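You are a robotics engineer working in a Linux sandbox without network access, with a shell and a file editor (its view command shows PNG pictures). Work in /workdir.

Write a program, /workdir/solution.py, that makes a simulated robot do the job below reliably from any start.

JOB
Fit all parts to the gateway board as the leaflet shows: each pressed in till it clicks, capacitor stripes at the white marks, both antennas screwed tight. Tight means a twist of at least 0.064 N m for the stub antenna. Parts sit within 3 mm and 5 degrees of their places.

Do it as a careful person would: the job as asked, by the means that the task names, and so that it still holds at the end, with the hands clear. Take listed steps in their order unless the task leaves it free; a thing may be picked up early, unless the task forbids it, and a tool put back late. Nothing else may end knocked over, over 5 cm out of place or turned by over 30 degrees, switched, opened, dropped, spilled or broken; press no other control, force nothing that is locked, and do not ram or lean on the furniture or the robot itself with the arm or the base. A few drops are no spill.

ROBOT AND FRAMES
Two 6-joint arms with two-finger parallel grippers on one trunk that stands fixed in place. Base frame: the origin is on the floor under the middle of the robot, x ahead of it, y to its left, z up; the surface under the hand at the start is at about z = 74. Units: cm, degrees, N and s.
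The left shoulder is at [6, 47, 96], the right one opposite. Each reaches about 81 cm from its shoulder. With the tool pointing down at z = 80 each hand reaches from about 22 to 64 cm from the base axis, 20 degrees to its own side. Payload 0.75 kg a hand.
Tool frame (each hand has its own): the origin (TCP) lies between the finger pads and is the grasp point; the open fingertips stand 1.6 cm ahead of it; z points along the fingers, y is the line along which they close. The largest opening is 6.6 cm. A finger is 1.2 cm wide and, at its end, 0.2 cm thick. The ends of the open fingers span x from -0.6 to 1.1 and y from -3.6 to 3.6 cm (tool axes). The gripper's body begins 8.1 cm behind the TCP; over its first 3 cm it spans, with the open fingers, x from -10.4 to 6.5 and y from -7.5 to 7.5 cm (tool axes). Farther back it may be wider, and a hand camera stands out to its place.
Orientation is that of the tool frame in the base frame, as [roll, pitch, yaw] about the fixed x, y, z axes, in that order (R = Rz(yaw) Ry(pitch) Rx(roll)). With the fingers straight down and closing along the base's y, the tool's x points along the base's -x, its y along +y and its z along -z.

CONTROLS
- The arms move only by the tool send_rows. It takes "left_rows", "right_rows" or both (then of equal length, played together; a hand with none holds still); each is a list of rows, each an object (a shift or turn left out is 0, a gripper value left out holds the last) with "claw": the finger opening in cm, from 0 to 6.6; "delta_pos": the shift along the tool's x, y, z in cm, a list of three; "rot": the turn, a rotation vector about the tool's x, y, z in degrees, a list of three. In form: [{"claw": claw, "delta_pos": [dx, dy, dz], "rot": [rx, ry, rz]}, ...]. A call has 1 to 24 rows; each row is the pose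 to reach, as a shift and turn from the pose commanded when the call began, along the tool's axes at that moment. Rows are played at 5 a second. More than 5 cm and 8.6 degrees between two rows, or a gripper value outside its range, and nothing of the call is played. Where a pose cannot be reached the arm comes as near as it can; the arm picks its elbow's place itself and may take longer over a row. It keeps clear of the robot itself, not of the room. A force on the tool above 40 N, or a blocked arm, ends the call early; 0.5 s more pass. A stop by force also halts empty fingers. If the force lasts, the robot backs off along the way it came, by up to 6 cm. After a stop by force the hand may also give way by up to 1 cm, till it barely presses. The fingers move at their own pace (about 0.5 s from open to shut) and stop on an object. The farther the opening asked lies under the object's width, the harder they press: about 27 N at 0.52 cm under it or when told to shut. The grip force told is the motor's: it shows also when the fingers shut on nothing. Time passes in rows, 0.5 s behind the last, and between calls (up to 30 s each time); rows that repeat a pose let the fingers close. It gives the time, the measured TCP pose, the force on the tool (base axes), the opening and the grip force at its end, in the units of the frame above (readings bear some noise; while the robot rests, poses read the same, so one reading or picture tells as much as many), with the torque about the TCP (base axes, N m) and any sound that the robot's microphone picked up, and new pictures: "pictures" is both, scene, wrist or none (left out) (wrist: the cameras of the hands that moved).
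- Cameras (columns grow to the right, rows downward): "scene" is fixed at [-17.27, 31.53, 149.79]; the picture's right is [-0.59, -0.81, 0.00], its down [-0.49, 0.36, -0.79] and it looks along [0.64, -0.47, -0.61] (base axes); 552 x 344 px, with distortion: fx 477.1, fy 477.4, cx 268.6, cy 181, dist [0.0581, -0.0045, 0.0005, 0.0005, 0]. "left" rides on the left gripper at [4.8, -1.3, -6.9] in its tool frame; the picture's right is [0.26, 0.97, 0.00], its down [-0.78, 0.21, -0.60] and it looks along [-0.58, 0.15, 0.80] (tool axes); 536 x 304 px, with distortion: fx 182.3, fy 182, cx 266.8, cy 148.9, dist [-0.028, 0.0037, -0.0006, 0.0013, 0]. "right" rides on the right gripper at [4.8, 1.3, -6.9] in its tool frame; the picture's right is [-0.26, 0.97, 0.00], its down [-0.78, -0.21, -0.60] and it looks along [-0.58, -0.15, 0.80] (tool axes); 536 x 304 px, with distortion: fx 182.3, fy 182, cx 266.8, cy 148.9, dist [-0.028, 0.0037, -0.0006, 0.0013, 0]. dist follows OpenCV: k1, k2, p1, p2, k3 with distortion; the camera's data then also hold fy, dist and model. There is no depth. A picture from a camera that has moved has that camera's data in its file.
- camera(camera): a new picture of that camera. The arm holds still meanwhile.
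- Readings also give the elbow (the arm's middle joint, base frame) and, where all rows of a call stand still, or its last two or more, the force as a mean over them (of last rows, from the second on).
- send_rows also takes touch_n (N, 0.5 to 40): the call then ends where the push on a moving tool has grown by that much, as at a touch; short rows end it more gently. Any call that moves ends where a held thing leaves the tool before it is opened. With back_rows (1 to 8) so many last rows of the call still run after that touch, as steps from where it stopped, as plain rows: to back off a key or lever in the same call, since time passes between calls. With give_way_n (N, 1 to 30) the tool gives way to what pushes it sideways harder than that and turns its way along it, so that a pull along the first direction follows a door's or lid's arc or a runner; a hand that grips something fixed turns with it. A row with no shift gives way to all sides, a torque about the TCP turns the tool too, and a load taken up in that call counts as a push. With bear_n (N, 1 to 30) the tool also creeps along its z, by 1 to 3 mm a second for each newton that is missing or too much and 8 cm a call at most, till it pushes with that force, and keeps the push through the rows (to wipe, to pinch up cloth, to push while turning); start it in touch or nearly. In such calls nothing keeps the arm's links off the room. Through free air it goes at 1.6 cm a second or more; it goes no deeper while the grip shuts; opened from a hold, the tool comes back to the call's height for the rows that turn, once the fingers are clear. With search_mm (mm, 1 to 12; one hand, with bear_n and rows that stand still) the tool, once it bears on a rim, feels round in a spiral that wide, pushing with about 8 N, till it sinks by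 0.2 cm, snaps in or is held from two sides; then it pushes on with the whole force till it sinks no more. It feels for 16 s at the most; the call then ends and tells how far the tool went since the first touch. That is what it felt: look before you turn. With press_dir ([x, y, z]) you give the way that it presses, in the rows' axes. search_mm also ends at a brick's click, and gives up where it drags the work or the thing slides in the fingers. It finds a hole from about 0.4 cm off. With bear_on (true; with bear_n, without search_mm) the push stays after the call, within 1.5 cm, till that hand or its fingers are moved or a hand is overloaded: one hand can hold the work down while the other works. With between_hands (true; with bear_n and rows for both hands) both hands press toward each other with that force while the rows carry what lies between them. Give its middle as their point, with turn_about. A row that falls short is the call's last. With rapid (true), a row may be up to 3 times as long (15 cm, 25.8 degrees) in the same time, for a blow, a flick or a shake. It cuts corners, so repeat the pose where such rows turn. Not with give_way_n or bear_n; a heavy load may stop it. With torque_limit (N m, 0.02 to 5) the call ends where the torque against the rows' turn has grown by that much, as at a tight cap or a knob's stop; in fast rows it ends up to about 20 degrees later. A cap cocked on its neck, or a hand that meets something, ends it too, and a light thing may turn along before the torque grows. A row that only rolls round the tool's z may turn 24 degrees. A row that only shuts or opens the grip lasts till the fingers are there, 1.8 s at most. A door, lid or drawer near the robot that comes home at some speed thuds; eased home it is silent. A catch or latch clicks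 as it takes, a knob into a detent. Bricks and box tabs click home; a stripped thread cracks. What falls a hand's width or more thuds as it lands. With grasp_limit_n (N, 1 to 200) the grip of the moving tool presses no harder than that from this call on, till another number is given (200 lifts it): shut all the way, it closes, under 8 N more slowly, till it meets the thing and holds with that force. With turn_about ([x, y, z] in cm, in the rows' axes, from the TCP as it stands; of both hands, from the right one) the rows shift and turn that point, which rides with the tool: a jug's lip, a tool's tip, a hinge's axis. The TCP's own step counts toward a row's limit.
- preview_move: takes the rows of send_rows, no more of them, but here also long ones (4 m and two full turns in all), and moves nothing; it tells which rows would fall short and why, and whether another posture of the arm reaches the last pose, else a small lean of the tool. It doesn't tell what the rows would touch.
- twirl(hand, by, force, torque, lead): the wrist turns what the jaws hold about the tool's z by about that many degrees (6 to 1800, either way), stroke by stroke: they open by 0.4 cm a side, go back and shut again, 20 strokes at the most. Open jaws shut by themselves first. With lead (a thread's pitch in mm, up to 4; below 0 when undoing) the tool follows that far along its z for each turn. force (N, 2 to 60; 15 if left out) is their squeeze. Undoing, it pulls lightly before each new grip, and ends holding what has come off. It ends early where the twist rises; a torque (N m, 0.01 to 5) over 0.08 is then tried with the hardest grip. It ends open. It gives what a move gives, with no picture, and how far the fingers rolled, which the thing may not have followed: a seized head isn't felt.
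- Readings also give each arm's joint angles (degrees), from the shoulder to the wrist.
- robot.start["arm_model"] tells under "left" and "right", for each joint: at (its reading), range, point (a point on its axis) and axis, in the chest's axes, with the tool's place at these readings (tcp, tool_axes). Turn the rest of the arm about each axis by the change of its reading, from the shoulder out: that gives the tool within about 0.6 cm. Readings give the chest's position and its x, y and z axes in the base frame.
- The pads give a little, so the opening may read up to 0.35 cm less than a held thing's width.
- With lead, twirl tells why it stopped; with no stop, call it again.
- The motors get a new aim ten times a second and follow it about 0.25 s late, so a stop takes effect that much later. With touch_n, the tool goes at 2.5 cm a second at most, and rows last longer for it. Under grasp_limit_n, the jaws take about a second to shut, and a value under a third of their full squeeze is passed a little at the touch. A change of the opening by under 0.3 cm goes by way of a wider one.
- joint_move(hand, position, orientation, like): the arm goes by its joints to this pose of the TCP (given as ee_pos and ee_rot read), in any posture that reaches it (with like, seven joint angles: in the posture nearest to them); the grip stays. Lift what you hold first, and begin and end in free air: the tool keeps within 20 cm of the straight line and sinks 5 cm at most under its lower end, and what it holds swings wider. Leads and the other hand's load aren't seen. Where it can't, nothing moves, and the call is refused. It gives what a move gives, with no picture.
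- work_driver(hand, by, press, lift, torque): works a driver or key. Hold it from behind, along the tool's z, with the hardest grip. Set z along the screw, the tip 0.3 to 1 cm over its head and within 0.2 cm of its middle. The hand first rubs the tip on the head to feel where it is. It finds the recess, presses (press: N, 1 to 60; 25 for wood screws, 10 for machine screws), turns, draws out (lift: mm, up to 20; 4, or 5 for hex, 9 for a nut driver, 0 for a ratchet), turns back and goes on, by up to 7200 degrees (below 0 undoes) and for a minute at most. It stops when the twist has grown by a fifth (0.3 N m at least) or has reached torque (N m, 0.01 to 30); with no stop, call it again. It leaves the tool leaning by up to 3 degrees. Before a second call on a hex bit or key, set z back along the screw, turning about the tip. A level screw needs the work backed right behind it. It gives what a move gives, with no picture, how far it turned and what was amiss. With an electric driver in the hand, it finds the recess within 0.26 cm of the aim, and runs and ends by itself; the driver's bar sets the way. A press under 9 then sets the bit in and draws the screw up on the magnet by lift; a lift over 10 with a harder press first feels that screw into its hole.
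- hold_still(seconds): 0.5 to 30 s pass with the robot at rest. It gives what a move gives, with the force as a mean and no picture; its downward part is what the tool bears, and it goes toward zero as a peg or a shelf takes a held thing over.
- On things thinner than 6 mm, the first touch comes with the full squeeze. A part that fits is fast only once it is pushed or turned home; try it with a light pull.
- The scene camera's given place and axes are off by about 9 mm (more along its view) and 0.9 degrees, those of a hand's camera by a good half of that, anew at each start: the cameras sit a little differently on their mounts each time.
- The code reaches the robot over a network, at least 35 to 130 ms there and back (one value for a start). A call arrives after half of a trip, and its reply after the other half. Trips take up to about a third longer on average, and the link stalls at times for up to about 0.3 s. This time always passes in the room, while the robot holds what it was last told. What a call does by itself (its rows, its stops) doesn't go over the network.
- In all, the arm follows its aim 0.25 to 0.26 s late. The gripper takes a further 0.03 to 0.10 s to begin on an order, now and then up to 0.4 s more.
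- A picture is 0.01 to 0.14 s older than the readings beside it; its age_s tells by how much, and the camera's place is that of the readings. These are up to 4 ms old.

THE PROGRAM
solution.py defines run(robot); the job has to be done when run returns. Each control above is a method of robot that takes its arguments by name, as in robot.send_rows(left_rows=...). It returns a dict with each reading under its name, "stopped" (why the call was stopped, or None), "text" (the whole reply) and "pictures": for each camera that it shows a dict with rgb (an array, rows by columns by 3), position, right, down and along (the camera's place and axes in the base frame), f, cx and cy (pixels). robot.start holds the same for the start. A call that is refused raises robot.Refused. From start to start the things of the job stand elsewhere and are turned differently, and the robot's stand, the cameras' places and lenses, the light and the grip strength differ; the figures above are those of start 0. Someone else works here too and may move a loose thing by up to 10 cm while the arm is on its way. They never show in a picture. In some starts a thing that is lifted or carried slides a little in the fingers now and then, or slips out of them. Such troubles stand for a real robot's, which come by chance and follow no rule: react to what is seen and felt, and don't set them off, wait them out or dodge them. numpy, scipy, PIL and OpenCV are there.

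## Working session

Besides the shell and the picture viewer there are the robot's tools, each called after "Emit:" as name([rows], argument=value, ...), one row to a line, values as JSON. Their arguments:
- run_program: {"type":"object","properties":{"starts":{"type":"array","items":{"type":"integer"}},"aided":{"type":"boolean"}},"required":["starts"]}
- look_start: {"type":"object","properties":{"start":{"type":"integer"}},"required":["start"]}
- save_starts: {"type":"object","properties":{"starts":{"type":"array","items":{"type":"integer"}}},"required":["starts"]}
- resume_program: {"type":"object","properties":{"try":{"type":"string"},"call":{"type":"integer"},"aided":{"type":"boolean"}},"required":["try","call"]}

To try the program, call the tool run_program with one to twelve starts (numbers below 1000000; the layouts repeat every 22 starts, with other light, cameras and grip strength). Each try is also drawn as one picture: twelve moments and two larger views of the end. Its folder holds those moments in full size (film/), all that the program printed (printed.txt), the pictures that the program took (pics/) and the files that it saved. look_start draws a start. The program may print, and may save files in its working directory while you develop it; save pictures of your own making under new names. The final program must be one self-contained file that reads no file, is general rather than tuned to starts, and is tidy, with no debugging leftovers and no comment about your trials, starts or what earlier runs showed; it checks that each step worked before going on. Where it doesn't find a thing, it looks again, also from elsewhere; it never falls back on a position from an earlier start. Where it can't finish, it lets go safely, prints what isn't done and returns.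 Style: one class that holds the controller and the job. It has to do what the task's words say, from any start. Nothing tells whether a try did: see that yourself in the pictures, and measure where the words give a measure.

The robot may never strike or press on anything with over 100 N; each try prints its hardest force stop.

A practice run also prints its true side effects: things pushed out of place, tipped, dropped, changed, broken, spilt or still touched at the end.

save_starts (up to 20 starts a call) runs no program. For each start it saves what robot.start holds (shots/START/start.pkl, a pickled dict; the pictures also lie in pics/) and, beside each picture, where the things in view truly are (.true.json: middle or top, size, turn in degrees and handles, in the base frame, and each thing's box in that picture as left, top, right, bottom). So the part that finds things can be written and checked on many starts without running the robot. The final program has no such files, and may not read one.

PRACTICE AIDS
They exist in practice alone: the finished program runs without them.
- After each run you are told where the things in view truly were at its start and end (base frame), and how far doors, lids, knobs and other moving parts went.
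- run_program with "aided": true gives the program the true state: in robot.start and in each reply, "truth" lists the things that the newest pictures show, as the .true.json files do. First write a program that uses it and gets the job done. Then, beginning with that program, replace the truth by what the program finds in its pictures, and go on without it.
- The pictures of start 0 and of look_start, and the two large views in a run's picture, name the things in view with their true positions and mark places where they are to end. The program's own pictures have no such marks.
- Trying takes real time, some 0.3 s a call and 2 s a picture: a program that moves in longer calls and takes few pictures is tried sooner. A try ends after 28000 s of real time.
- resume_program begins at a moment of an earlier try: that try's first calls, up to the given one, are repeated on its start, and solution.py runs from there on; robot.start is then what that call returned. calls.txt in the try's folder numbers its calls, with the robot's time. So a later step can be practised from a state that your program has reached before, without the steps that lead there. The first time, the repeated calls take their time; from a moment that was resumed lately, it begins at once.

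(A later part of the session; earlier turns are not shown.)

```bash
cd /workdir; cat src/r_board.py src/r_screw.py src/s_job.py src/z_run.py
```

```text
    # ------------------------------------------------------------ keeping the board in its carrier

    def board_is_out(self):
        return self.board_offset[2, 3] > 0

    def board_in(self, view, spread, least):
        """The board's pose by its own print in a view, or None if fewer than that many points of it are recognised."""
        fit = measure_board(view, inverse(self.board) @ view.camera, spread * np.array([1, 1, 1, 2.5, 2.5, 3]),
                            self.board_blockers(), self.rng, trays=False)
        return view.camera @ inverse(fit.camera) if fit.found >= max(least, 0.6 * fit.tried) else None

    def board_rose(self, before, now, place):
        """Whether the board has clearly risen at this place between two views."""
        first, last = (self.board_in(view, 0.45, 18) for view in (before, now))
        return first is not None and last is not None and (last @ inverse(first) @ place - place)[2, 3] > 0.25

    def locate_board(self):
        """Measures whether and how the board lies on its carrier's rim, and moves what sits on it along."""
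        steps = []
        for y, spread in ((0, 0.45), (-4, 0.8), (4, 0.8), (-2, 1.2), (2, 1.2)):
            if len(steps) < 2 and all(step[2] > 0.1 for step in steps):
                spot = self.viewpoint(["right"], apply(self.station, y * EY + EZ), (17, 20, 24), lambda sights, q: slant(sights) / 2)
                board = self.board_in(self.look_from(*spot), spread, 50)
                steps += [] if board is None else [difference(inverse(self.station) @ board, np.eye(4))]
        if not steps:
            raise Trouble("the board cannot be made out")
        step, before = np.mean(steps, 0), self.board
        self.board_offset = nudged(np.eye(4), step * (step[2] > 0.14))
        for part in self.parts:
            if self.on_board(part.place[:3, 3]):
                part.place = self.board @ inverse(before) @ part.place

    def shove_board(self):
        """Takes the board by a seated part near its middle and draws it over the carrier's opening; tells if there is such a part."""
        handles = [part for part in self.seated() if part.fast and not part.kind.cylinder]
        for part in sorted(handles, key=lambda part: np.linalg.norm((part.place - self.board)[:2, 3]))[:4]:
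            carry = self.plan(part, [])
            if carry:
                self.shoves += 1
                step = difference(self.station @ inverse(self.board) @ part.place, part.place) * (1, 1, 0, 0, 0, 1.1)
                step[:3] += 0.2 * step[:3] / (np.linalg.norm(step[:3]) + 0.1) - 0.08 * EZ
                inner = self.grip(part, carry)[0]
                goal = nudged(self.tool(carry.hand) @ inner, step)
                for _ in range(2):
                    self.creep(carry.hand, goal, inner)
                self.bear(carry.hand, inner, -6 * EZ, 1.5 * WIGGLE)
                self.let_go(carry.hand, carry.opening)
                return True
        return False

    def check_board(self):
        """Sees to it that the board lies in its carrier, as soon as it has a part to be held by."""
        self.locate_board()
        while self.board_is_out() and self.shoves < 14:
            if not self.shove_board():
                return
            self.locate_board()
        self.board_in_doubt = False
    # ------------------------------------------------------------ screwing an antenna on

    def plan_strokes(self, part):
        """The hand, the hold and the range of angles for the longest easy strokes on an antenna: on its nut if there is room."""
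        obstacles, angles, options = self.obstacles(part), np.arange(360, -360, -STROKE_STEP), []
        for hand, lean, (height, width) in itertools.product(HANDS, (0, 15, -15, 24, -24, 32, -32, 40, -40), ANTENNA_GRIPS):
            axes = about(EY, lean) @ DOWN
            hold = pose(height * EZ - axes @ STROKE_GRIP, axes)
            tools = pose(part.place[:3, 3], about(EZ, angles)) @ hold
            q, costs = self.posture(hand, tools)[0], self.awkwardness(hand, tools)
            good = np.isfinite(costs) & (np.abs(np.diff(q, axis=0, append=q[-1:])).max(1) < 20)
            for opening, room in ((1.6, 0), (STROKE_OPENING, 0.3)):
                good &= clearance(tools, *hand_skin(self.arms[hand].mount, opening), obstacles, 0.5) > room
            for first, count in itertools.product(range(45), range(5, 24, 2)):
                if good[first:first + count].all():
                    mine = costs[first:first + count]
                    options.append(Record(cost=30 / (count - 1) ** 0.5 + mine.mean() + mine.max() / 2 + height, hand=hand,
                                          part=part, hold=hold, width=width, angles=angles[first:first + count]))
        if not options:
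            raise Trouble("no hand can turn the antenna")
        return min(options, key=lambda option: option.cost)

    def stroke_path(self, strokes, axis):
        """The joint readings along a stroke that tightens."""
        return self.posture(strokes.hand, pose(axis, about(EZ, strokes.angles)) @ strokes.hold)[0]

    def stroke(self, strokes, axis, usual=None):
        """Turns the antenna under a light push and goes back open; gives the twists read, and whether they rose well over the
        usual ones. Without these, the fingers stay open, which shows the twist of the arm's own friction."""
        hand, arm, foot = strokes.hand, self.arms[strokes.hand], inverse(strokes.hold)
        path, twists, stiff = self.stroke_path(strokes, axis), [], False
        start = self.tool_at(hand, path[0]) @ foot
        self.creep(hand, start, foot)
        self.line_up(hand, start, foot, 0.1)
        if usual is not None:
            self.rest(hand, 0)
            if arm.width < 0.7:
                self.forget(strokes.part)
            if abs(arm.width - strokes.width) > 0.3:
                raise Trouble("the antenna is not between the fingers")
        for end in range(3, len(path) + 1, 2):
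            self.follow(hand, path[end - 2:end], False, force=usual is not None and (foot, -3 * EZ))
            twists.append(self.reply[hand + "_ft_torque"][2])
            if arm.width < 0.6:
                raise Trouble("the fingers slid off the antenna")
            stiff = usual is not None and (twists - usual[:len(twists)])[-3:].sum() > min(3, len(usual)) * TIGHT_TWIST
            if stiff:
                break
        self.rest(hand, STROKE_OPENING)
        self.follow(hand, self.stroke_path(strokes, axis + 0.2 * EZ)[end - 2::-1])
        return twists, stiff

    def tighten(self, part):
        """Screws down an antenna that stands on its jack, till it is stiff in two strokes running."""
        strokes = self.plan_strokes(part)
        hand, stiff_before = strokes.hand, False
        self.use(hand)
        self.rest(hand, STROKE_OPENING)
        view = self.go_over(hand, self.tool_at(hand, self.stroke_path(strokes, part.place[:3, 3])[0]), 1.5)
        shift = self.board_shift(view)
        axis = (shift @ part.place)[:3, 3]
        easy, last_turn = [self.stroke(strokes, axis)[0]], max(part.turns + 1.5, THREAD_TURNS + 1.5)
        while not part.fast and part.turns < last_turn:
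            twists, stiff = self.stroke(strokes, axis, np.median(easy, 0))
            part.turns += len(twists) * 2 * STROKE_STEP / 360
            part.fast, stiff_before = stiff and stiff_before and part.turns > THREAD_TURNS, stiff
            easy += [] if stiff or part.turns > THREAD_TURNS else [twists]
        self.lift(hand, 6.5)
    # ------------------------------------------------------------ the job

    def seated(self):
        return [part for part in self.parts if part.state == "seated"]

    def free_sockets(self, kind):
        return [socket for socket in kind.sockets if all(part.socket != socket for part in self.seated())]

    def setbacks_at(self, kind, place):
        """What has gone wrong before with a part at this place."""
        return [setback for setback in self.setbacks if np.linalg.norm(setback.point - middle_of(kind, place)) < 1.5]

    def open_sockets(self, kind):
        """The free sockets for a kind of part that have not been tried too often."""
        return [socket for socket in self.free_sockets(kind) if len(self.setbacks_at(kind, self.seat_of(kind, socket))) < 7]

    def prepare(self):
        """Finds the station, calibrates both arms on it and looks over the bench."""
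        self.locate_station()
        self.calibrate_arm("right", [(0, 0, 1.5), (0, -3, 1.5), (0, 4, 1.5), (0, -8, 1.5), (-3, 8, 1.5), (3, -3, 1.5),
                                     (-3, 0, 1.5), (3, 8, 1.5)])
        self.calibrate_arm("left", [(0, 14, 1), (0, 12, 1), (0, 10, 1), (0, 14, 1), (2, 20, 0), (2, 30, 0)])
        self.perceive(self.sweep(self.bench_spots(), 28))

    def next_part(self, kinds):
        """The most promising loose part of one of these kinds, or else one that may turn out to be such."""
        def setbacks(part):
            return len(self.setbacks_at(part.kind, part.place))

        colours = [colour for family in FAMILIES for kind in kinds if kind.colour in family for colour in family]
        loose = [part for part in self.parts if part.state == "loose" and setbacks(part) < 6]
        likely = [part for part in loose if any(part.kind is kind for kind in kinds)]
        likely = likely or [part for part in loose if part.kind.colour in colours and not part.examined]
        return min(likely, key=lambda part: setbacks(part) - part.examined / 2 - part.match / 4, default=None)

    def search(self, kinds, thorough):
        """Looks for missing parts: near where one has vanished, or else everywhere, and then with a fresh mind."""
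        bench, board = self.bench_spots(), apply(self.station, grid(np.arange(-7.5, 8, 3), np.arange(-13.5, 14, 3), 1))
        if self.vacated:
            point = self.vacated.pop()
            bench, board = (spots[np.linalg.norm(spots - point, axis=1) < 12] for spots in (bench, board))
        elif thorough:
            self.setbacks.clear()
            for part in self.parts:
                part.examined = False
        self.perceive(self.sweep(bench, 21))
        if not self.next_part(kinds):
            self.perceive(self.sweep(board, 17), board_too=True)

    def advance(self, part, sockets):
        """Takes a loose part one stage on: a close look, a carry to a better place, or into one of these sockets."""
        setback = Record(point=middle_of(part.kind, part.place), hand=None)
        failures = sum(earlier.hand is not None for earlier in self.setbacks_at(part.kind, part.place))
        self.setbacks.append(setback)
        if not part.examined:
            if any(found.examined for found in self.examine(part)):
                self.setbacks.pop()
            return
        # The ends of a leaning fuse are easily mistaken, so it is laid flat first.
        goals = sockets if part.flat or "fuse" not in part.kind.name else []
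        first = 1 if len(part.kind.sockets) > 2 else 2
        plans = [lambda: self.plan(part, goals[:first]), lambda: goals[first:] and self.plan(part, goals[first:]),
                 lambda: self.plan_snatch(part)]
        carry = next(filter(None, (plan() for plan in (plans[::-1] if failures % 3 == 2 else plans))), None)
        if carry is None:
            part.examined = False
            return self.make_room(part) if sockets else None
        setback.hand, setback.axes = carry.hand, (part.place @ carry.hold)[:3, :3]
        earlier = self.setbacks_at(part.kind, part.place)
        self.pick(part, carry)
        self.setbacks = [setback for setback in self.setbacks if all(setback is not other for other in earlier)]
        if carry.rough:
            self.put_aside(carry.hand)
        elif carry.socket is None:
            self.lay_down(part, carry)
        else:
            self.insert(part, carry)

    def make_room(self, part):
        """Takes away the nearest loose neighbour of a part that cannot be grasped."""
        def nearest():
            distances = {np.linalg.norm((other.place - part.place)[:3, 3]): other
                         for other in self.others(part) if other.state == "loose"}
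            if min(distances, default=99) > 10:
                raise Trouble("no way to grasp the %s" % part.kind.name)
            return distances[min(distances)]

        if not nearest().examined:
            self.advance(nearest(), [])
        self.advance(nearest(), [])

    def give_up(self, hand):
        """Lowers the held part as far as there is room, and lets go of it."""
        arm, tools = self.arms[hand], shifted(self.tool(hand), np.outer(np.arange(0, 40, 0.5), -EZ))
        room = clearance(tools, *self.hand_points(hand), self.obstacles())
        path = self.straight_path(hand, arm.q, tools[max(np.argmax(room < 0.3) - 1, 0)], 2)
        with contextlib.suppress(Trouble):
            self.follow(hand, [arm.q] if path is None else path)
        if arm.held:
            self.place_of(arm.held)
            self.forget(arm.held)
        self.let_go(hand, arm.width + 1)

    def recover(self):
        """After trouble: eases the arms, lifts them clear and lays down what they hold."""
        for hand, arm in self.arms.items():
            self.board_in_doubt |= self.station is not None and self.on_board(self.tool(hand)[:3, 3])
            for last_try in (False, False, False, True):
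                try:
                    if arm.held and last_try:
                        self.give_up(hand)
                    if arm.held or not arm.in_step or arm.claw == 0:
                        self.rest(hand, None if arm.held or arm.claw else arm.width + 1)
                        self.lift(hand, 2.5)
                    if arm.held:
                        self.put_aside(hand)
                    break
                except (Trouble, self.robot.Refused) as trouble:
                    self.note(trouble)

    def note(self, trouble):
        print("At %.0f s: %s." % (self.reply["clock"], trouble))

    def attempt(self, action, *arguments):
        """Does something and recovers if it goes wrong; tells whether it went well."""
        try:
            action(*arguments)
            return True
        except (Trouble, self.robot.Refused) as trouble:
            self.note(trouble)
            self.recover()
            return False

    def fit_step(self, kinds):
        """Does one step of the leaflet, as far as it can be done; a part of an earlier step that comes out goes back first."""
        earlier = list(itertools.takewhile(lambda kind: kind is not kinds[0], MODELS))
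        sweeps, self.setbacks = 0, []
        for _ in range(25 + 15 * sum(len(kind.sockets) for kind in kinds)):
            if self.board_in_doubt:
                self.attempt(self.check_board)
            slack = [part for part in self.seated() if not part.fast and part.tries < 4]
            wanted = [kind for kind in kinds if self.open_sockets(kind)]
            part = self.next_part(wanted)
            if self.reply["clock"] > TIME_LIMIT:
                return
            if slack:
                slack[0].tries += 1
                self.attempt(self.tighten if slack[0].kind.name == "antenna" else self.press_top, slack[0])
                if any(kind is slack[0].kind for kind in earlier) and self.free_sockets(slack[0].kind):
                    self.fit_step([slack[0].kind])
            elif part:
                self.attempt(self.advance, part, self.open_sockets(part.kind))
            elif wanted and sweeps < 4:
                sweeps += not self.vacated
                self.attempt(self.search, wanted, sweeps > 1)
            else:
                return

    def work(self):
        """The whole job; ends with the hands empty and clear, and says what is not done."""
        if any(self.attempt(self.prepare) for _ in range(3)):
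            for kinds in STEPS * 2:
                self.fit_step(kinds)
            for hand in HANDS:
                any(self.attempt(self.park, hand) for _ in range(3))
        undone = ["%s in %s" % (kind.name, socket) for kind in MODELS for socket in self.free_sockets(kind)]
        undone += ["tightening of " + part.socket for part in self.seated() if not part.fast]
        undone += ["putting the board back in its carrier"] * int(self.board_is_out())
        print("Not done: %s." % ", ".join(undone) if undone else "All parts clicked in, and both antennas are tight.")


def run(robot):
    GatewayAssembler(robot).work()
```

Emit:
run_program(starts=[44,46,47,48,50,51,52,53,55,56,57,58], aided=true)

```text
start 44: the program ran to its end; ended at 1800 s after 987 calls; force stops 0; side effects: none; picture: runs/031_start44/film.png
truly, at the start (base frame, cm): medium shield can middle [53.1, 21.1, 74.9], turned 135.0 degrees; small shield can middle [39.7, -47.1, 74.6], turned 29.0 degrees; long shield can middle [44.9, 11.2, 75.0], turned -87.0 degrees; heat sink middle [61.7, -70.5, 75.4], turned -7.0 degrees; heat sink middle [27.8, -9.3, 75.0], turned -2.0 degrees; blade fuse middle [55.3, -55.4, 74.7], turned -122.0 degrees; blade fuse middle [57.4, -8.4, 74.6], turned -84.0 degrees; three-way terminal plug middle [66.3, -35.7, 75.2], turned 34.0 degrees; four-way terminal plug middle [68.8, -16.5, 75.2], turned -12.0 degrees; five-way terminal plug middle [46.3, -75.4, 75.2], turned 38.0 degrees; plug-in relay middle [34.9, 0.3, 75.7], turned 88.0 degrees; plug-in relay middle [29.4, -61.6, 75.7], turned 65.0 degrees; plug-in relay middle [33.6, -20.5, 75.7], turned 96.0 degrees; capacitor middle [66.4, -48.9, 75.1], turned -135.0 degrees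; capacitor middle [33.8, -40.4, 75.1], turned -65.0 degrees; radio card middle [65.9, -59.2, 74.8], turned 134.0 degrees
truly, at the end (base frame, cm): medium shield can middle [58.8, -19.0, 77.2], turned 90.0 degrees; small shield can middle [58.8, -24.2, 77.2], turned 0.0 degrees; long shield can middle [58.8, -30.2, 77.2], turned -90.0 degrees; heat sink middle [53.0, -21.2, 77.9], turned -90.0 degrees; heat sink middle [53.0, -26.6, 77.9], turned -90.0 degrees; three-way terminal plug middle [47.0, -13.4, 77.9], turned -90.0 degrees; four-way terminal plug middle [47.0, -17.5, 77.9], turned -90.0 degrees; five-way terminal plug middle [46.9, -22.3, 78.0], turned -90.0 degrees; plug-in relay middle [47.4, -34.6, 78.6], turned 90.0 degrees; plug-in relay middle [47.4, -37.2, 78.5], turned 90.0 degrees; plug-in relay middle [47.4, -32.0, 78.5], turned 90.0 degrees; capacitor middle [53.0, -13.1, 77.9], turned -90.0 degrees; capacitor middle [53.1, -16.5, 77.9], turned -90.0 degrees; radio card middle [53.0, -31.8, 78.6], turned -90.0 degrees; radio card middle [53.0, -36.4, 78.6], turned -90.0 degrees; stub antenna middle [59.0, -37.0, 79.9], turned 3.0 degrees
All parts clicked in, and both antennas are tight.
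t 1799.9 seated 19

start 46: the program ran to its end; ended at 1812 s after 953 calls; force stops 0; side effects: none; picture: runs/031_start46/film.png
truly, at the start (base frame, cm): medium shield can middle [36.0, 17.9, 74.6], turned -134.0 degrees; small shield can middle [46.8, -54.0, 75.1], turned 144.0 degrees; long shield can middle [27.5, 2.3, 74.6], turned -160.0 degrees; heat sink middle [34.5, -59.7, 75.0], turned 116.0 degrees; heat sink middle [61.9, -13.0, 75.0], turned 52.0 degrees; blade fuse middle [60.6, -38.3, 74.2], turned 34.0 degrees; blade fuse middle [52.1, -13.4, 74.6], turned -59.0 degrees; three-way terminal plug middle [33.6, -27.6, 75.2], turned -117.0 degrees; four-way terminal plug middle [50.8, -2.2, 75.7], turned 89.0 degrees; five-way terminal plug middle [66.3, -66.8, 75.2], turned -57.0 degrees; plug-in relay middle [51.0, 18.7, 75.7], turned 62.0 degrees; plug-in relay middle [29.9, -76.5, 75.7], turned 0.0 degrees; plug-in relay middle [44.7, 11.0, 76.3], turned 179.0 degrees; capacitor middle [57.3, -61.5, 75.6], turned -26.0 degrees; capacitor middle [51.4, -53.3, 75.6], turned -14.0 degrees; radio card middle [51.1, -47.4, 75.3], turned 80.0 degrees
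truly, at the end (base frame, cm): medium shield can middle [53.8, -24.0, 77.2], turned 90.0 degrees; small shield can middle [53.8, -29.2, 77.2], turned 0.0 degrees; long shield can middle [53.8, -35.2, 77.2], turned -90.0 degrees; heat sink middle [48.0, -26.2, 77.9], turned -90.0 degrees; heat sink middle [48.0, -31.6, 77.9], turned -89.0 degrees; blade fuse middle [42.3, -31.6, 77.8], turned -90.0 degrees; blade fuse middle [42.3, -34.2, 77.8], turned -90.0 degrees; three-way terminal plug middle [41.9, -18.4, 78.0], turned -90.0 degrees; four-way terminal plug middle [41.9, -22.5, 78.0], turned -90.0 degrees; five-way terminal plug middle [41.9, -27.3, 78.0], turned -90.0 degrees; plug-in relay middle [42.4, -42.2, 78.5], turned 90.0 degrees; plug-in relay middle [42.4, -39.6, 78.5], turned -90.0 degrees; plug-in relay middle [42.3, -37.0, 78.5], turned 90.0 degrees; capacitor middle [48.0, -18.1, 77.8], turned -90.0 degrees; capacitor middle [47.9, -21.5, 77.8], turned -90.0 degrees; radio card middle [48.0, -36.8, 78.6], turned -90.0 degrees
All parts clicked in, and both antennas are tight.
t 1811.5 seated 19

start 47: the program ran to its end; ended at 1940 s after 1031 calls; force stops 0; side effects: none; picture: runs/031_start47/film.png
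truly, at the start (base frame, cm): medium shield can middle [51.9, 5.4, 75.1], turned 94.0 degrees; small shield can middle [60.4, -38.8, 74.9], turned -29.0 degrees; long shield can middle [66.0, -17.8, 74.6], turned -95.0 degrees; heat sink middle [36.0, -70.0, 75.0], turned -5.0 degrees; heat sink middle [34.2, 23.5, 75.0], turned -5.0 degrees; blade fuse middle [32.0, -23.7, 74.2], turned -51.0 degrees; blade fuse middle [49.0, 26.6, 74.2], turned -78.0 degrees; three-way terminal plug middle [52.8, -44.1, 75.7], turned 15.0 degrees; four-way terminal plug middle [61.8, 7.2, 74.7], turned 88.0 degrees; five-way terminal plug middle [40.5, -58.2, 75.7], turned 162.0 degrees; plug-in relay middle [48.4, 13.6, 76.2], turned -74.0 degrees; plug-in relay middle [29.5, -47.4, 75.7], turned -22.0 degrees; plug-in relay middle [31.4, -11.1, 75.7], turned -131.0 degrees; capacitor middle [72.4, -38.0, 75.1], turned -68.0 degrees; capacitor middle [57.3, -39.6, 75.7], turned -29.0 degrees; radio card middle [45.9, -49.6, 75.1], turned -125.0 degrees
truly, at the end (base frame, cm): medium shield can middle [53.8, -14.0, 77.2], turned -90.0 degrees; small shield can middle [53.8, -19.2, 77.2], turned 180.0 degrees; long shield can middle [53.8, -25.2, 77.2], turned -90.0 degrees; heat sink middle [48.0, -16.2, 77.9], turned 90.0 degrees; heat sink middle [48.0, -21.6, 77.9], turned -90.0 degrees; blade fuse middle [42.4, -21.6, 77.8], turned -90.0 degrees; blade fuse middle [42.4, -24.2, 77.8], turned 90.0 degrees; three-way terminal plug middle [42.0, -8.4, 77.9], turned -89.0 degrees; four-way terminal plug middle [41.9, -12.5, 78.0], turned -90.0 degrees; five-way terminal plug middle [41.9, -17.3, 77.9], turned -90.0 degrees; plug-in relay middle [42.4, -27.0, 78.5],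 turned -90.0 degrees; plug-in relay middle [42.4, -29.6, 78.5], turned -90.0 degrees; plug-in relay middle [42.4, -32.2, 78.5], turned 90.0 degrees; capacitor middle [48.0, -8.1, 77.9], turned -90.0 degrees; capacitor middle [47.6, -11.5, 78.1], turned -90.0 degrees; radio card middle [48.0, -26.8, 78.6], turned -90.0 degrees
All parts clicked in, and both antennas are tight.
t 1939.7 seated 19

start 48: the program ran to its end; ended at 1818 s after 978 calls; force stops 0; side effects: none; picture: runs/031_start48/film.png
truly, at the start (base frame, cm): medium shield can middle [39.2, 14.5, 74.6], turned -100.0 degrees; small shield can middle [59.4, -71.0, 75.1], turned 154.0 degrees; long shield can middle [68.3, -41.8, 74.6], turned 142.0 degrees; heat sink middle [30.4, -54.4, 75.0], turned 57.0 degrees; heat sink middle [59.6, 16.9, 75.3], turned 85.0 degrees; blade fuse middle [75.4, -52.5, 74.2], turned -115.0 degrees; blade fuse middle [50.4, 5.2, 74.7], turned 151.0 degrees; three-way terminal plug middle [57.9, -60.6, 75.7], turned -63.0 degrees; four-way terminal plug middle [51.0, 11.3, 75.7], turned -104.0 degrees; five-way terminal plug middle [74.5, -45.2, 75.2], turned -43.0 degrees; plug-in relay middle [34.3, -19.8, 75.7], turned 170.0 degrees; plug-in relay middle [56.5, -50.3, 76.2], turned -45.0 degrees; plug-in relay middle [37.5, -33.5, 75.7], turned -165.0 degrees; capacitor middle [61.4, -51.3, 76.5], turned -94.0 degrees; capacitor middle [53.0, -46.9, 75.1], turned 92.0 degrees; radio card middle [37.8, -63.1, 74.6], turned -25.0 degrees
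truly, at the end (base frame, cm): medium shield can middle [58.8, -24.0, 77.2], turned 90.0 degrees; small shield can middle [58.8, -29.2, 77.2], turned -90.0 degrees; long shield can middle [58.8, -35.2, 77.2], turned -91.0 degrees; heat sink middle [53.0, -31.6, 77.9], turned -90.0 degrees; heat sink middle [53.0, -26.2, 77.9], turned 90.0 degrees; three-way terminal plug middle [46.9, -18.4, 77.9], turned -90.0 degrees; four-way terminal plug middle [46.9, -22.5, 77.9], turned -90.0 degrees; five-way terminal plug middle [46.9, -27.3, 78.0], turned -90.0 degrees; plug-in relay middle [47.3, -39.6, 78.5], turned -90.0 degrees; plug-in relay middle [47.3, -37.0, 78.5], turned -90.0 degrees; plug-in relay middle [47.3, -42.2, 78.5], turned -90.0 degrees; capacitor middle [53.0, -18.1, 77.9], turned -90.0 degrees; capacitor middle [53.0, -21.5, 77.8], turned -90.0 degrees; radio card middle [53.0, -36.8, 78.6], turned -90.0 degrees; radio card middle [53.0, -41.4, 78.6], turned -90.0 degrees; stub antenna middle [59.0, -42.0, 79.9], turned -12.0 degrees
All parts clicked in, and both antennas are tight.
t 1817.6 seated 19

start 50: the program ran to its end; ended at 1817 s after 973 calls; force stops 0; side effects: none; picture: runs/031_start50/film.png
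truly, at the start (base frame, cm): medium shield can middle [47.3, -1.2, 75.1], turned 84.0 degrees; small shield can middle [64.7, -34.9, 74.6], turned -103.0 degrees; long shield can middle [62.6, -27.0, 74.6], turned 171.0 degrees; heat sink middle [51.5, -58.6, 75.5], turned -20.0 degrees; heat sink middle [31.6, 4.9, 75.0], turned -167.0 degrees; blade fuse middle [62.1, -42.5, 74.2], turned 3.0 degrees; blade fuse middle [52.6, -12.3, 74.5], turned 90.0 degrees; three-way terminal plug middle [46.1, -56.9, 75.7], turned 15.0 degrees; four-way terminal plug middle [61.9, -11.8, 75.2], turned -142.0 degrees; five-way terminal plug middle [40.5, -69.6, 75.7], turned -145.0 degrees; plug-in relay middle [45.0, 4.9, 76.2], turned 30.0 degrees; plug-in relay middle [26.6, -48.3, 75.7], turned -86.0 degrees; plug-in relay middle [34.6, -2.3, 75.7], turned 160.0 degrees; capacitor middle [68.8, -54.3, 75.1], turned 104.0 degrees; capacitor middle [61.0, -47.5, 75.1], turned 13.0 degrees; radio card middle [29.9, -36.5, 74.6], turned 16.0 degrees
truly, at the end (base frame, cm): medium shield can middle [53.8, -24.0, 77.2], turned 90.0 degrees; small shield can middle [53.8, -29.2, 77.2], turned -90.0 degrees; long shield can middle [53.8, -35.2, 77.2], turned 91.0 degrees; heat sink middle [48.0, -31.6, 77.9], turned -90.0 degrees; heat sink middle [48.0, -26.2, 77.9], turned -90.0 degrees; blade fuse middle [42.3, -31.6, 77.8], turned -90.0 degrees; blade fuse middle [42.4, -34.2, 77.8], turned -90.0 degrees; three-way terminal plug middle [41.9, -18.4, 77.9], turned -90.0 degrees; four-way terminal plug middle [41.9, -22.5, 78.0], turned -90.0 degrees; five-way terminal plug middle [41.9, -27.3, 77.9], turned -90.0 degrees; plug-in relay middle [42.4, -42.2, 78.5],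 turned 90.0 degrees; plug-in relay middle [42.4, -37.0, 78.5], turned -90.0 degrees; plug-in relay middle [42.4, -39.6, 78.5], turned 90.0 degrees; capacitor middle [47.9, -18.1, 77.9], turned -90.0 degrees; capacitor middle [48.0, -21.5, 77.8], turned -90.0 degrees; radio card middle [48.0, -36.8, 78.6], turned -90.0 degrees
All parts clicked in, and both antennas are tight.
t 1817.0 seated 19

start 51: the program ran to its end; ended at 2460 s after 1314 calls; force stops 0; side effects: none; picture: runs/031_start51/film.png
truly, at the start (base frame, cm): medium shield can middle [59.6, 11.5, 74.9], turned 180.0 degrees; small shield can middle [64.2, -18.5, 74.6], turned -1.0 degrees; long shield can middle [32.1, -0.2, 74.6], turned 78.0 degrees; heat sink middle [63.4, -30.2, 75.0], turned -149.0 degrees; heat sink middle [44.0, 14.9, 75.5], turned 74.0 degrees; blade fuse middle [62.7, -45.6, 74.2], turned 168.0 degrees; blade fuse middle [54.8, 4.5, 74.7], turned -25.0 degrees; three-way terminal plug middle [65.6, -41.9, 75.2], turned 151.0 degrees; four-way terminal plug middle [35.3, 24.1, 75.2], turned -147.0 degrees; five-way terminal plug middle [42.3, -67.4, 74.7], turned 21.0 degrees; plug-in relay middle [29.4, -9.6, 75.7], turned -87.0 degrees; plug-in relay middle [28.6, -46.8, 75.7], turned -180.0 degrees; plug-in relay middle [24.4, 6.0, 75.7], turned 1.0 degrees; capacitor middle [56.7, -44.1, 75.6], turned 132.0 degrees; capacitor middle [37.1, -37.1, 75.1], turned 135.0 degrees; radio card middle [52.2, -52.6, 75.1], turned 93.0 degrees
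truly, at the end (base frame, cm): medium shield can middle [53.8, -14.0, 77.2], turned -90.0 degrees; small shield can middle [53.8, -19.2, 77.2], turned 0.0 degrees; long shield can middle [53.8, -25.2, 77.2], turned 90.0 degrees; heat sink middle [48.0, -16.2, 77.9], turned 90.0 degrees; heat sink middle [48.0, -21.6, 77.9], turned -90.0 degrees; blade fuse middle [42.3, -21.6, 77.8], turned -90.0 degrees; blade fuse middle [42.3, -24.2, 77.8], turned 90.0 degrees; three-way terminal plug middle [41.9, -8.4, 78.0], turned -90.0 degrees; four-way terminal plug middle [41.9, -12.5, 77.9], turned -90.0 degrees; five-way terminal plug middle [41.9, -17.3, 78.0], turned -91.0 degrees; plug-in relay middle [42.4, -32.2, 78.5], turned -90.0 degrees; plug-in relay middle [42.4, -29.6, 78.5], turned -90.0 degrees; plug-in relay middle [42.4, -27.0, 78.5], turned -90.0 degrees; capacitor middle [47.9, -11.5, 77.9], turned -90.0 degrees; capacitor middle [48.0, -8.1, 77.8], turned -90.0 degrees; radio card middle [48.0, -26.9, 78.6], turned -90.0 degrees
All parts clicked in, and both antennas are tight.
t 2459.9 seated 19

start 52: the program ran to its end; ended at 1606 s after 868 calls; force stops 0; side effects: none; picture: runs/031_start52/film.png
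truly, at the start (base frame, cm): medium shield can middle [29.1, -24.8, 74.6], turned -45.0 degrees; small shield can middle [49.5, -57.8, 75.1], turned 164.0 degrees; long shield can middle [30.1, -8.8, 74.6], turned -95.0 degrees; heat sink middle [56.0, -48.2, 75.5], turned -98.0 degrees; heat sink middle [53.3, -7.2, 75.5], turned -149.0 degrees; blade fuse middle [27.0, -43.9, 74.2], turned -7.0 degrees; blade fuse middle [62.7, -31.5, 74.2], turned -125.0 degrees; three-way terminal plug middle [40.5, -69.2, 75.7], turned -20.0 degrees; four-way terminal plug middle [36.1, 9.9, 75.2], turned -158.0 degrees; five-way terminal plug middle [65.0, -46.2, 75.2], turned 98.0 degrees; plug-in relay middle [53.5, 14.7, 76.2], turned 48.0 degrees; plug-in relay middle [69.2, -68.4, 75.7], turned 178.0 degrees; plug-in relay middle [63.9, -15.3, 75.7], turned 67.0 degrees; capacitor middle [65.3, -56.3, 75.1], turned -126.0 degrees; capacitor middle [50.5, -48.9, 76.2], turned -75.0 degrees; radio card middle [64.5, -68.5, 74.6], turned -100.0 degrees
truly, at the end (base frame, cm): medium shield can middle [53.8, -24.0, 77.2], turned 90.0 degrees; small shield can middle [53.8, -29.2, 77.2], turned 0.0 degrees; long shield can middle [53.8, -35.2, 77.2], turned 90.0 degrees; heat sink middle [48.0, -26.2, 77.9], turned 90.0 degrees; heat sink middle [48.0, -31.6, 77.9], turned -90.0 degrees; blade fuse middle [42.3, -31.6, 77.8], turned -90.0 degrees; blade fuse middle [42.4, -34.2, 77.8], turned 90.0 degrees; three-way terminal plug middle [41.9, -18.4, 77.9], turned -90.0 degrees; four-way terminal plug middle [41.9, -22.5, 78.0], turned -91.0 degrees; five-way terminal plug middle [41.9, -27.3, 78.0], turned -90.0 degrees; plug-in relay middle [42.4, -37.0, 78.5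], turned -90.0 degrees; plug-in relay middle [42.4, -39.6, 78.5], turned -90.0 degrees; capacitor middle [48.0, -18.1, 77.9], turned -90.0 degrees; capacitor middle [48.1, -21.5, 77.9], turned -90.0 degrees; radio card middle [48.0, -36.8, 78.6], turned -90.0 degrees; radio card middle [48.0, -41.4, 78.6], turned -90.0 degrees
All parts clicked in, and both antennas are tight.
t 1605.8 seated 19

start 53: the program ran to its end; ended at 1757 s after 962 calls; force stops 0; side effects: none; picture: runs/031_start53/film.png
truly, at the start (base frame, cm): medium shield can middle [34.1, 17.4, 74.6], turned 127.0 degrees; small shield can middle [29.5, -60.9, 74.6], turned 38.0 degrees; long shield can middle [64.3, -24.9, 74.6], turned 66.0 degrees; heat sink middle [65.0, -37.6, 75.0], turned 2.0 degrees; heat sink middle [52.7, 18.6, 75.5], turned 87.0 degrees; blade fuse middle [62.1, -17.7, 74.2], turned -81.0 degrees; blade fuse middle [25.9, -17.7, 74.2], turned -78.0 degrees; three-way terminal plug middle [33.8, -25.0, 75.2], turned 34.0 degrees; four-way terminal plug middle [52.3, -1.8, 75.7], turned -30.0 degrees; five-way terminal plug middle [30.9, -42.7, 75.2], turned 28.0 degrees; plug-in relay middle [37.2, -1.1, 75.2], turned -67.0 degrees; plug-in relay middle [75.4, -48.0, 75.7], turned 8.0 degrees; plug-in relay middle [33.8, -1.8, 75.7], turned -79.0 degrees; capacitor middle [58.8, -40.6, 75.1], turned 166.0 degrees; capacitor middle [27.9, -29.7, 75.1], turned 62.0 degrees; radio card middle [52.8, -55.8, 75.1], turned -123.0 degrees
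truly, at the end (base frame, cm): medium shield can middle [53.8, -19.0, 77.2], turned 90.0 degrees; small shield can middle [53.8, -24.2, 77.2], turned -90.0 degrees; long shield can middle [53.8, -30.2, 77.2], turned 90.0 degrees; heat sink middle [48.0, -21.2, 77.9], turned 90.0 degrees; heat sink middle [48.0, -26.6, 77.9], turned -90.0 degrees; blade fuse middle [42.4, -26.6, 77.8], turned -90.0 degrees; blade fuse middle [42.3, -29.2, 77.8], turned 90.0 degrees; three-way terminal plug middle [41.9, -13.4, 77.9], turned -91.0 degrees; four-way terminal plug middle [41.9, -17.5, 78.0], turned -89.0 degrees; five-way terminal plug middle [41.9, -22.4, 78.0], turned -90.0 degrees; plug-in relay middle [42.3, -37.2, 78.5], turned -90.0 degrees; plug-in relay middle [42.3, -32.0, 78.5], turned -90.0 degrees; plug-in relay middle [42.3, -34.6, 78.5], turned 90.0 degrees; capacitor middle [48.1, -13.1, 77.9], turned -90.0 degrees; capacitor middle [47.9, -16.5, 77.8], turned -90.0 degrees; radio card middle [48.0, -31.8, 78.6], turned -90.0 degrees
All parts clicked in, and both antennas are tight.
t 1757.4 seated 19

start 55: the program ran to its end; ended at 2041 s after 1111 calls; force stops 0; side effects: none; picture: runs/031_start55/film.png
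truly, at the start (base frame, cm): medium shield can middle [57.9, 28.7, 75.1], turned 24.0 degrees; small shield can middle [60.1, -24.9, 74.6], turned -94.0 degrees; long shield can middle [27.1, 14.1, 74.6], turned 13.0 degrees; heat sink middle [66.5, -42.3, 75.0], turned 178.0 degrees; heat sink middle [68.8, 17.3, 75.0], turned 51.0 degrees; blade fuse middle [55.1, -41.5, 74.7], turned 85.0 degrees; blade fuse middle [35.8, 7.7, 74.2], turned 5.0 degrees; three-way terminal plug middle [35.0, -31.6, 75.2], turned -174.0 degrees; four-way terminal plug middle [50.2, 28.5, 75.7], turned 86.0 degrees; five-way terminal plug middle [40.6, -29.7, 75.7], turned 20.0 degrees; plug-in relay middle [61.3, 9.3, 75.7], turned 9.0 degrees; plug-in relay middle [50.3, -49.1, 76.2], turned -34.0 degrees; plug-in relay middle [30.6, 22.7, 75.7], turned 147.0 degrees; capacitor middle [60.9, -34.0, 75.1], turned 65.0 degrees; capacitor middle [52.7, -26.9, 75.1], turned -94.0 degrees; radio card middle [26.9, -12.6, 74.6], turned -29.0 degrees
truly, at the end (base frame, cm): medium shield can middle [53.8, -4.0, 77.2], turned -90.0 degrees; small shield can middle [53.8, -9.2, 77.2], turned -90.0 degrees; long shield can middle [53.8, -15.2, 77.2], turned -90.0 degrees; heat sink middle [48.0, -11.6, 77.9], turned -90.0 degrees; heat sink middle [48.0, -6.2, 77.9], turned -90.0 degrees; blade fuse middle [42.4, -11.6, 77.8], turned 90.0 degrees; blade fuse middle [42.4, -14.2, 77.9], turned 90.0 degrees; three-way terminal plug middle [42.0, 1.6, 78.0], turned -91.0 degrees; four-way terminal plug middle [41.9, -2.5, 78.0], turned -89.0 degrees; five-way terminal plug middle [41.9, -7.3, 77.9], turned -90.0 degrees; plug-in relay middle [42.3, -22.2, 78.5], turned 90.0 degrees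; plug-in relay middle [42.4, -17.0, 78.5], turned -90.0 degrees; plug-in relay middle [42.4, -19.6, 78.5], turned -90.0 degrees; capacitor middle [48.0, -1.5, 77.8], turned -90.0 degrees; capacitor middle [48.0, 1.9, 77.9], turned -90.0 degrees; radio card middle [48.0, -16.8, 78.6], turned -90.0 degrees
All parts clicked in, and both antennas are tight.
t 2041.1 seated 19

start 56: the program ran to its end; ended at 1900 s after 1019 calls; force stops 1, the hardest at 40 N; side effects: none; picture: runs/031_start56/film.png
truly, at the start (base frame, cm): medium shield can middle [46.0, 19.6, 75.1], turned -47.0 degrees; small shield can middle [61.7, -29.3, 74.6], turned -33.0 degrees; long shield can middle [53.2, 15.1, 75.1], turned -46.0 degrees; heat sink middle [27.4, -21.4, 75.0], turned -155.0 degrees; heat sink middle [31.1, 7.6, 75.0], turned 180.0 degrees; blade fuse middle [45.8, -31.9, 74.7], turned 82.0 degrees; blade fuse middle [37.5, 8.8, 74.2], turned -35.0 degrees; three-way terminal plug middle [34.1, -16.9, 75.2], turned 20.0 degrees; four-way terminal plug middle [57.9, 23.1, 75.7], turned 174.0 degrees; five-way terminal plug middle [33.8, -28.4, 75.2], turned -136.0 degrees; plug-in relay middle [30.8, 27.3, 75.7], turned 178.0 degrees; plug-in relay middle [49.2, -39.2, 76.2], turned 50.0 degrees; plug-in relay middle [30.2, -10.8, 75.7], turned 63.0 degrees; capacitor middle [51.8, -35.8, 75.6], turned -82.0 degrees; capacitor middle [53.2, -29.8, 75.6], turned 0.0 degrees; radio card middle [54.6, -45.3, 75.1], turned -166.0 degrees
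truly, at the end (base frame, cm): medium shield can middle [53.8, -4.0, 77.2], turned -90.0 degrees; small shield can middle [53.8, -9.2, 77.2], turned -90.0 degrees; long shield can middle [53.8, -15.2, 77.2], turned -90.0 degrees; heat sink middle [48.0, -11.6, 77.9], turned 89.0 degrees; heat sink middle [48.0, -6.2, 77.9], turned 90.0 degrees; blade fuse middle [42.3, -11.6, 77.8], turned 90.0 degrees; blade fuse middle [42.4, -14.2, 77.8], turned 90.0 degrees; three-way terminal plug middle [42.0, 1.6, 77.9], turned -90.0 degrees; four-way terminal plug middle [41.9, -2.5, 78.0], turned -89.0 degrees; five-way terminal plug middle [41.9, -7.3, 77.9], turned -90.0 degrees; plug-in relay middle [42.4, -19.6, 78.5], turned -90.0 degrees; plug-in relay middle [42.4, -17.0, 78.5], turned 90.0 degrees; plug-in relay middle [42.4, -22.2, 78.5], turned 90.0 degrees; capacitor middle [48.0, 1.9, 77.9], turned -90.0 degrees; capacitor middle [48.0, -1.5, 77.8], turned -90.0 degrees; radio card middle [48.0, -16.9, 78.6], turned -90.0 degrees
All parts clicked in, and both antennas are tight.
t 1900.0 seated 19

start 57: the program ran to its end; ended at 2058 s after 1087 calls; force stops 0; side effects: none; picture: runs/031_start57/film.png
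truly, at the start (base frame, cm): medium shield can middle [47.0, 25.2, 74.6], turned -152.0 degrees; small shield can middle [51.2, -77.8, 74.6], turned -57.0 degrees; long shield can middle [69.6, -22.1, 74.6], turned -81.0 degrees; heat sink middle [40.1, -29.9, 75.0], turned 54.0 degrees; heat sink middle [57.4, 0.5, 75.5], turned -23.0 degrees; blade fuse middle [56.2, -74.9, 74.2], turned 23.0 degrees; blade fuse middle [40.1, -0.5, 74.2], turned -11.0 degrees; three-way terminal plug middle [60.8, -41.7, 74.9], turned -180.0 degrees; four-way terminal plug middle [31.3, 2.3, 75.2], turned 35.0 degrees; five-way terminal plug middle [67.1, -28.2, 75.2], turned -173.0 degrees; plug-in relay middle [52.3, -6.1, 75.3], turned -50.0 degrees; plug-in relay middle [39.1, -75.4, 75.7], turned 58.0 degrees; plug-in relay middle [66.6, 8.2, 74.8], turned -172.0 degrees; capacitor middle [64.0, -59.3, 75.5], turned 134.0 degrees; capacitor middle [44.5, -42.0, 75.4], turned 123.0 degrees; radio card middle [35.8, -38.3, 74.6], turned -27.0 degrees
truly, at the end (base frame, cm): medium shield can middle [58.8, -19.0, 77.2], turned 90.0 degrees; small shield can middle [58.8, -24.2, 77.2], turned 0.0 degrees; long shield can middle [58.8, -30.2, 77.2], turned -90.0 degrees; heat sink middle [53.0, -26.6, 77.9], turned -90.0 degrees; heat sink middle [53.0, -21.2, 77.9], turned -90.0 degrees; three-way terminal plug middle [47.0, -13.4, 77.9], turned -90.0 degrees; four-way terminal plug middle [46.9, -17.5, 78.0], turned -90.0 degrees; five-way terminal plug middle [46.9, -22.3, 78.0], turned -91.0 degrees; plug-in relay middle [47.4, -34.6, 78.6], turned -90.0 degrees; plug-in relay middle [47.4, -32.0, 78.5], turned -90.0 degrees; plug-in relay middle [47.3, -37.2,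 78.5], turned -90.0 degrees; capacitor middle [53.0, -16.5, 77.8], turned -90.0 degrees; capacitor middle [52.9, -13.1, 77.9], turned -90.0 degrees; radio card middle [53.0, -31.8, 78.6], turned -90.0 degrees; radio card middle [53.0, -36.4, 78.6], turned -90.0 degrees; stub antenna middle [59.0, -37.0, 79.9], turned -43.0 degrees
All parts clicked in, and both antennas are tight.
t 2058.4 seated 19

start 58: the program ran to its end; ended at 2076 s after 1117 calls; force stops 0; side effects: none; picture: runs/031_start58/film.png
truly, at the start (base frame, cm): medium shield can middle [51.0, 26.2, 75.1], turned -107.0 degrees; small shield can middle [33.8, -32.4, 74.6], turned -18.0 degrees; long shield can middle [29.8, 37.0, 74.6], turned 4.0 degrees; heat sink middle [60.2, -33.5, 75.3], turned -113.0 degrees; heat sink middle [31.9, 25.4, 75.0], turned 11.0 degrees; blade fuse middle [47.6, -42.1, 74.7], turned 33.0 degrees; blade fuse middle [64.9, 22.2, 74.2], turned -106.0 degrees; three-way terminal plug middle [60.8, -23.1, 75.2], turned 175.0 degrees; four-way terminal plug middle [62.5, 7.9, 75.2], turned 63.0 degrees; five-way terminal plug middle [34.7, -21.1, 75.2], turned -117.0 degrees; plug-in relay middle [29.3, 1.3, 75.7], turned -117.0 degrees; plug-in relay middle [56.9, -52.5, 76.2], turned 26.0 degrees; plug-in relay middle [34.4, 42.1, 75.7], turned -88.0 degrees; capacitor middle [47.7, -32.7, 76.1], turned -166.0 degrees; capacitor middle [48.6, -40.1, 75.6], turned 63.0 degrees; radio card middle [48.9, -56.2, 74.9], turned -97.0 degrees
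truly, at the end (base frame, cm): medium shield can middle [53.8, -4.0, 77.2], turned 90.0 degrees; small shield can middle [53.8, -9.2, 77.2], turned 180.0 degrees; long shield can middle [53.8, -15.2, 77.2], turned -90.0 degrees; heat sink middle [48.0, -6.2, 77.9], turned -89.0 degrees; heat sink middle [48.0, -11.6, 77.9], turned -90.0 degrees; blade fuse middle [42.4, -11.6, 77.8], turned 90.0 degrees; blade fuse middle [42.4, -14.2, 77.8], turned 90.0 degrees; three-way terminal plug middle [42.0, 1.5, 77.9], turned -90.0 degrees; four-way terminal plug middle [42.0, -2.5, 77.9], turned -91.0 degrees; five-way terminal plug middle [42.0, -7.4, 77.9], turned -89.0 degrees; plug-in relay middle [42.4, -22.2, 78.5], turned 90.0 degrees; plug-in relay middle [42.4, -17.0, 78.5], turned -90.0 degrees; plug-in relay middle [42.4, -19.6, 78.5], turned -90.0 degrees; capacitor middle [48.1, 1.9, 77.9], turned -90.0 degrees; capacitor middle [48.0, -1.5, 77.8], turned -90.0 degrees; radio card middle [48.0, -16.8, 78.6], turned -90.0 degrees
All parts clicked in, and both antennas are tight.
t 2076.4 seated 19
```

```bash
cd /workdir/dev; cat sm2.sh; cat cl.sh; ./sm2.sh 031_start47 | cut -c1-220 | head -70
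```

```text
#!/bin/bash
# one-line-per-run digest: order of events
for r in "$@"; do echo "== $r"; python3 - /workdir/runs/$r/log.txt <<'PY'
import sys,re
n=0; out=[]; spots=0
for l in open(sys.argv[1]):
    m=re.match(r'  #(\d+) t(\S+) (\S+)',l)
    if m:
        n=int(m[1]); t=m[2]; spots+=m[3].startswith('dip/touch_down')
        if 'pop' in l: out.append(f'POP@{n}')
        if 'thud' in l: out.append(f'thud@{n}')
        if 'crack' in l: out.append(f'CRACK@{n}')
    elif l.startswith('TROUBLE'): out.append(f'\n  !{n} {l[8:70].strip()};')
    elif l.startswith('PRESS_HOME'): out.append(f"{''.join(w[:3] for w in l.split(' off')[0].split()[1:3] if w not in('True','False'))}@{n}{'' if spots<2 else 'x%d'%spots}{'' if 'True' in l else '(NO CLICK)'}"); spots=0
    elif l.startswith('PRESS_TOP'): out.append(l.strip()[:50]); spots=0
    elif l.startswith('PLAN_SNATCH'): out.append('snatch' if 'NONE' not in l else 'nosnatch')
    elif l.startswith('DRAW_BACK True'): out.append('CAUGHT')
    elif l.startswith('SHOVE_BOARD'): out.append(f'SHOVE@{n}')
    elif l.startswith('SEARCH'): out.append(f'search@{n}')
    elif l.startswith('PLAN_STROKES'): out.append('screw'+l.split("'")[3][0])
    elif l.startswith(('Traceback','real')) or 'Error' in l: out.append(l.strip()[:90])
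print(' '.join(out),'END',n,t)
PY
done
#!/bin/bash
# cl.sh RUN from to: the calls' log
awk -v a=$2 -v b=$3 '/^  #/{n=substr($1,2)+0} n>=a&&n<=b' /workdir/runs/$1/log.txt | sed -E 's/np.float64//g; s/  */ /g; s/-0\. /0 /g; s/\. / /g; s/\.\]/]/g; s/\[ /[/g; s/ t[0-9.]+ / /; s/array//; s/\([0-9.]+s\)//' | cut -c1-${4:-170}
== 031_start47
loncan@65 smacan@92(NO CLICK) 
  !95 the small can has shifted in the fingers; snatch smacan@137 medcan@178 heasin@221 heasin@242 redfus@265 blufus@308 4-wplu@368 5-wplu@402x2 3-wplu@429 rel@472 rel@500 rel@528 cap@553 cap@642 purrad@681 orarad@708 an
```

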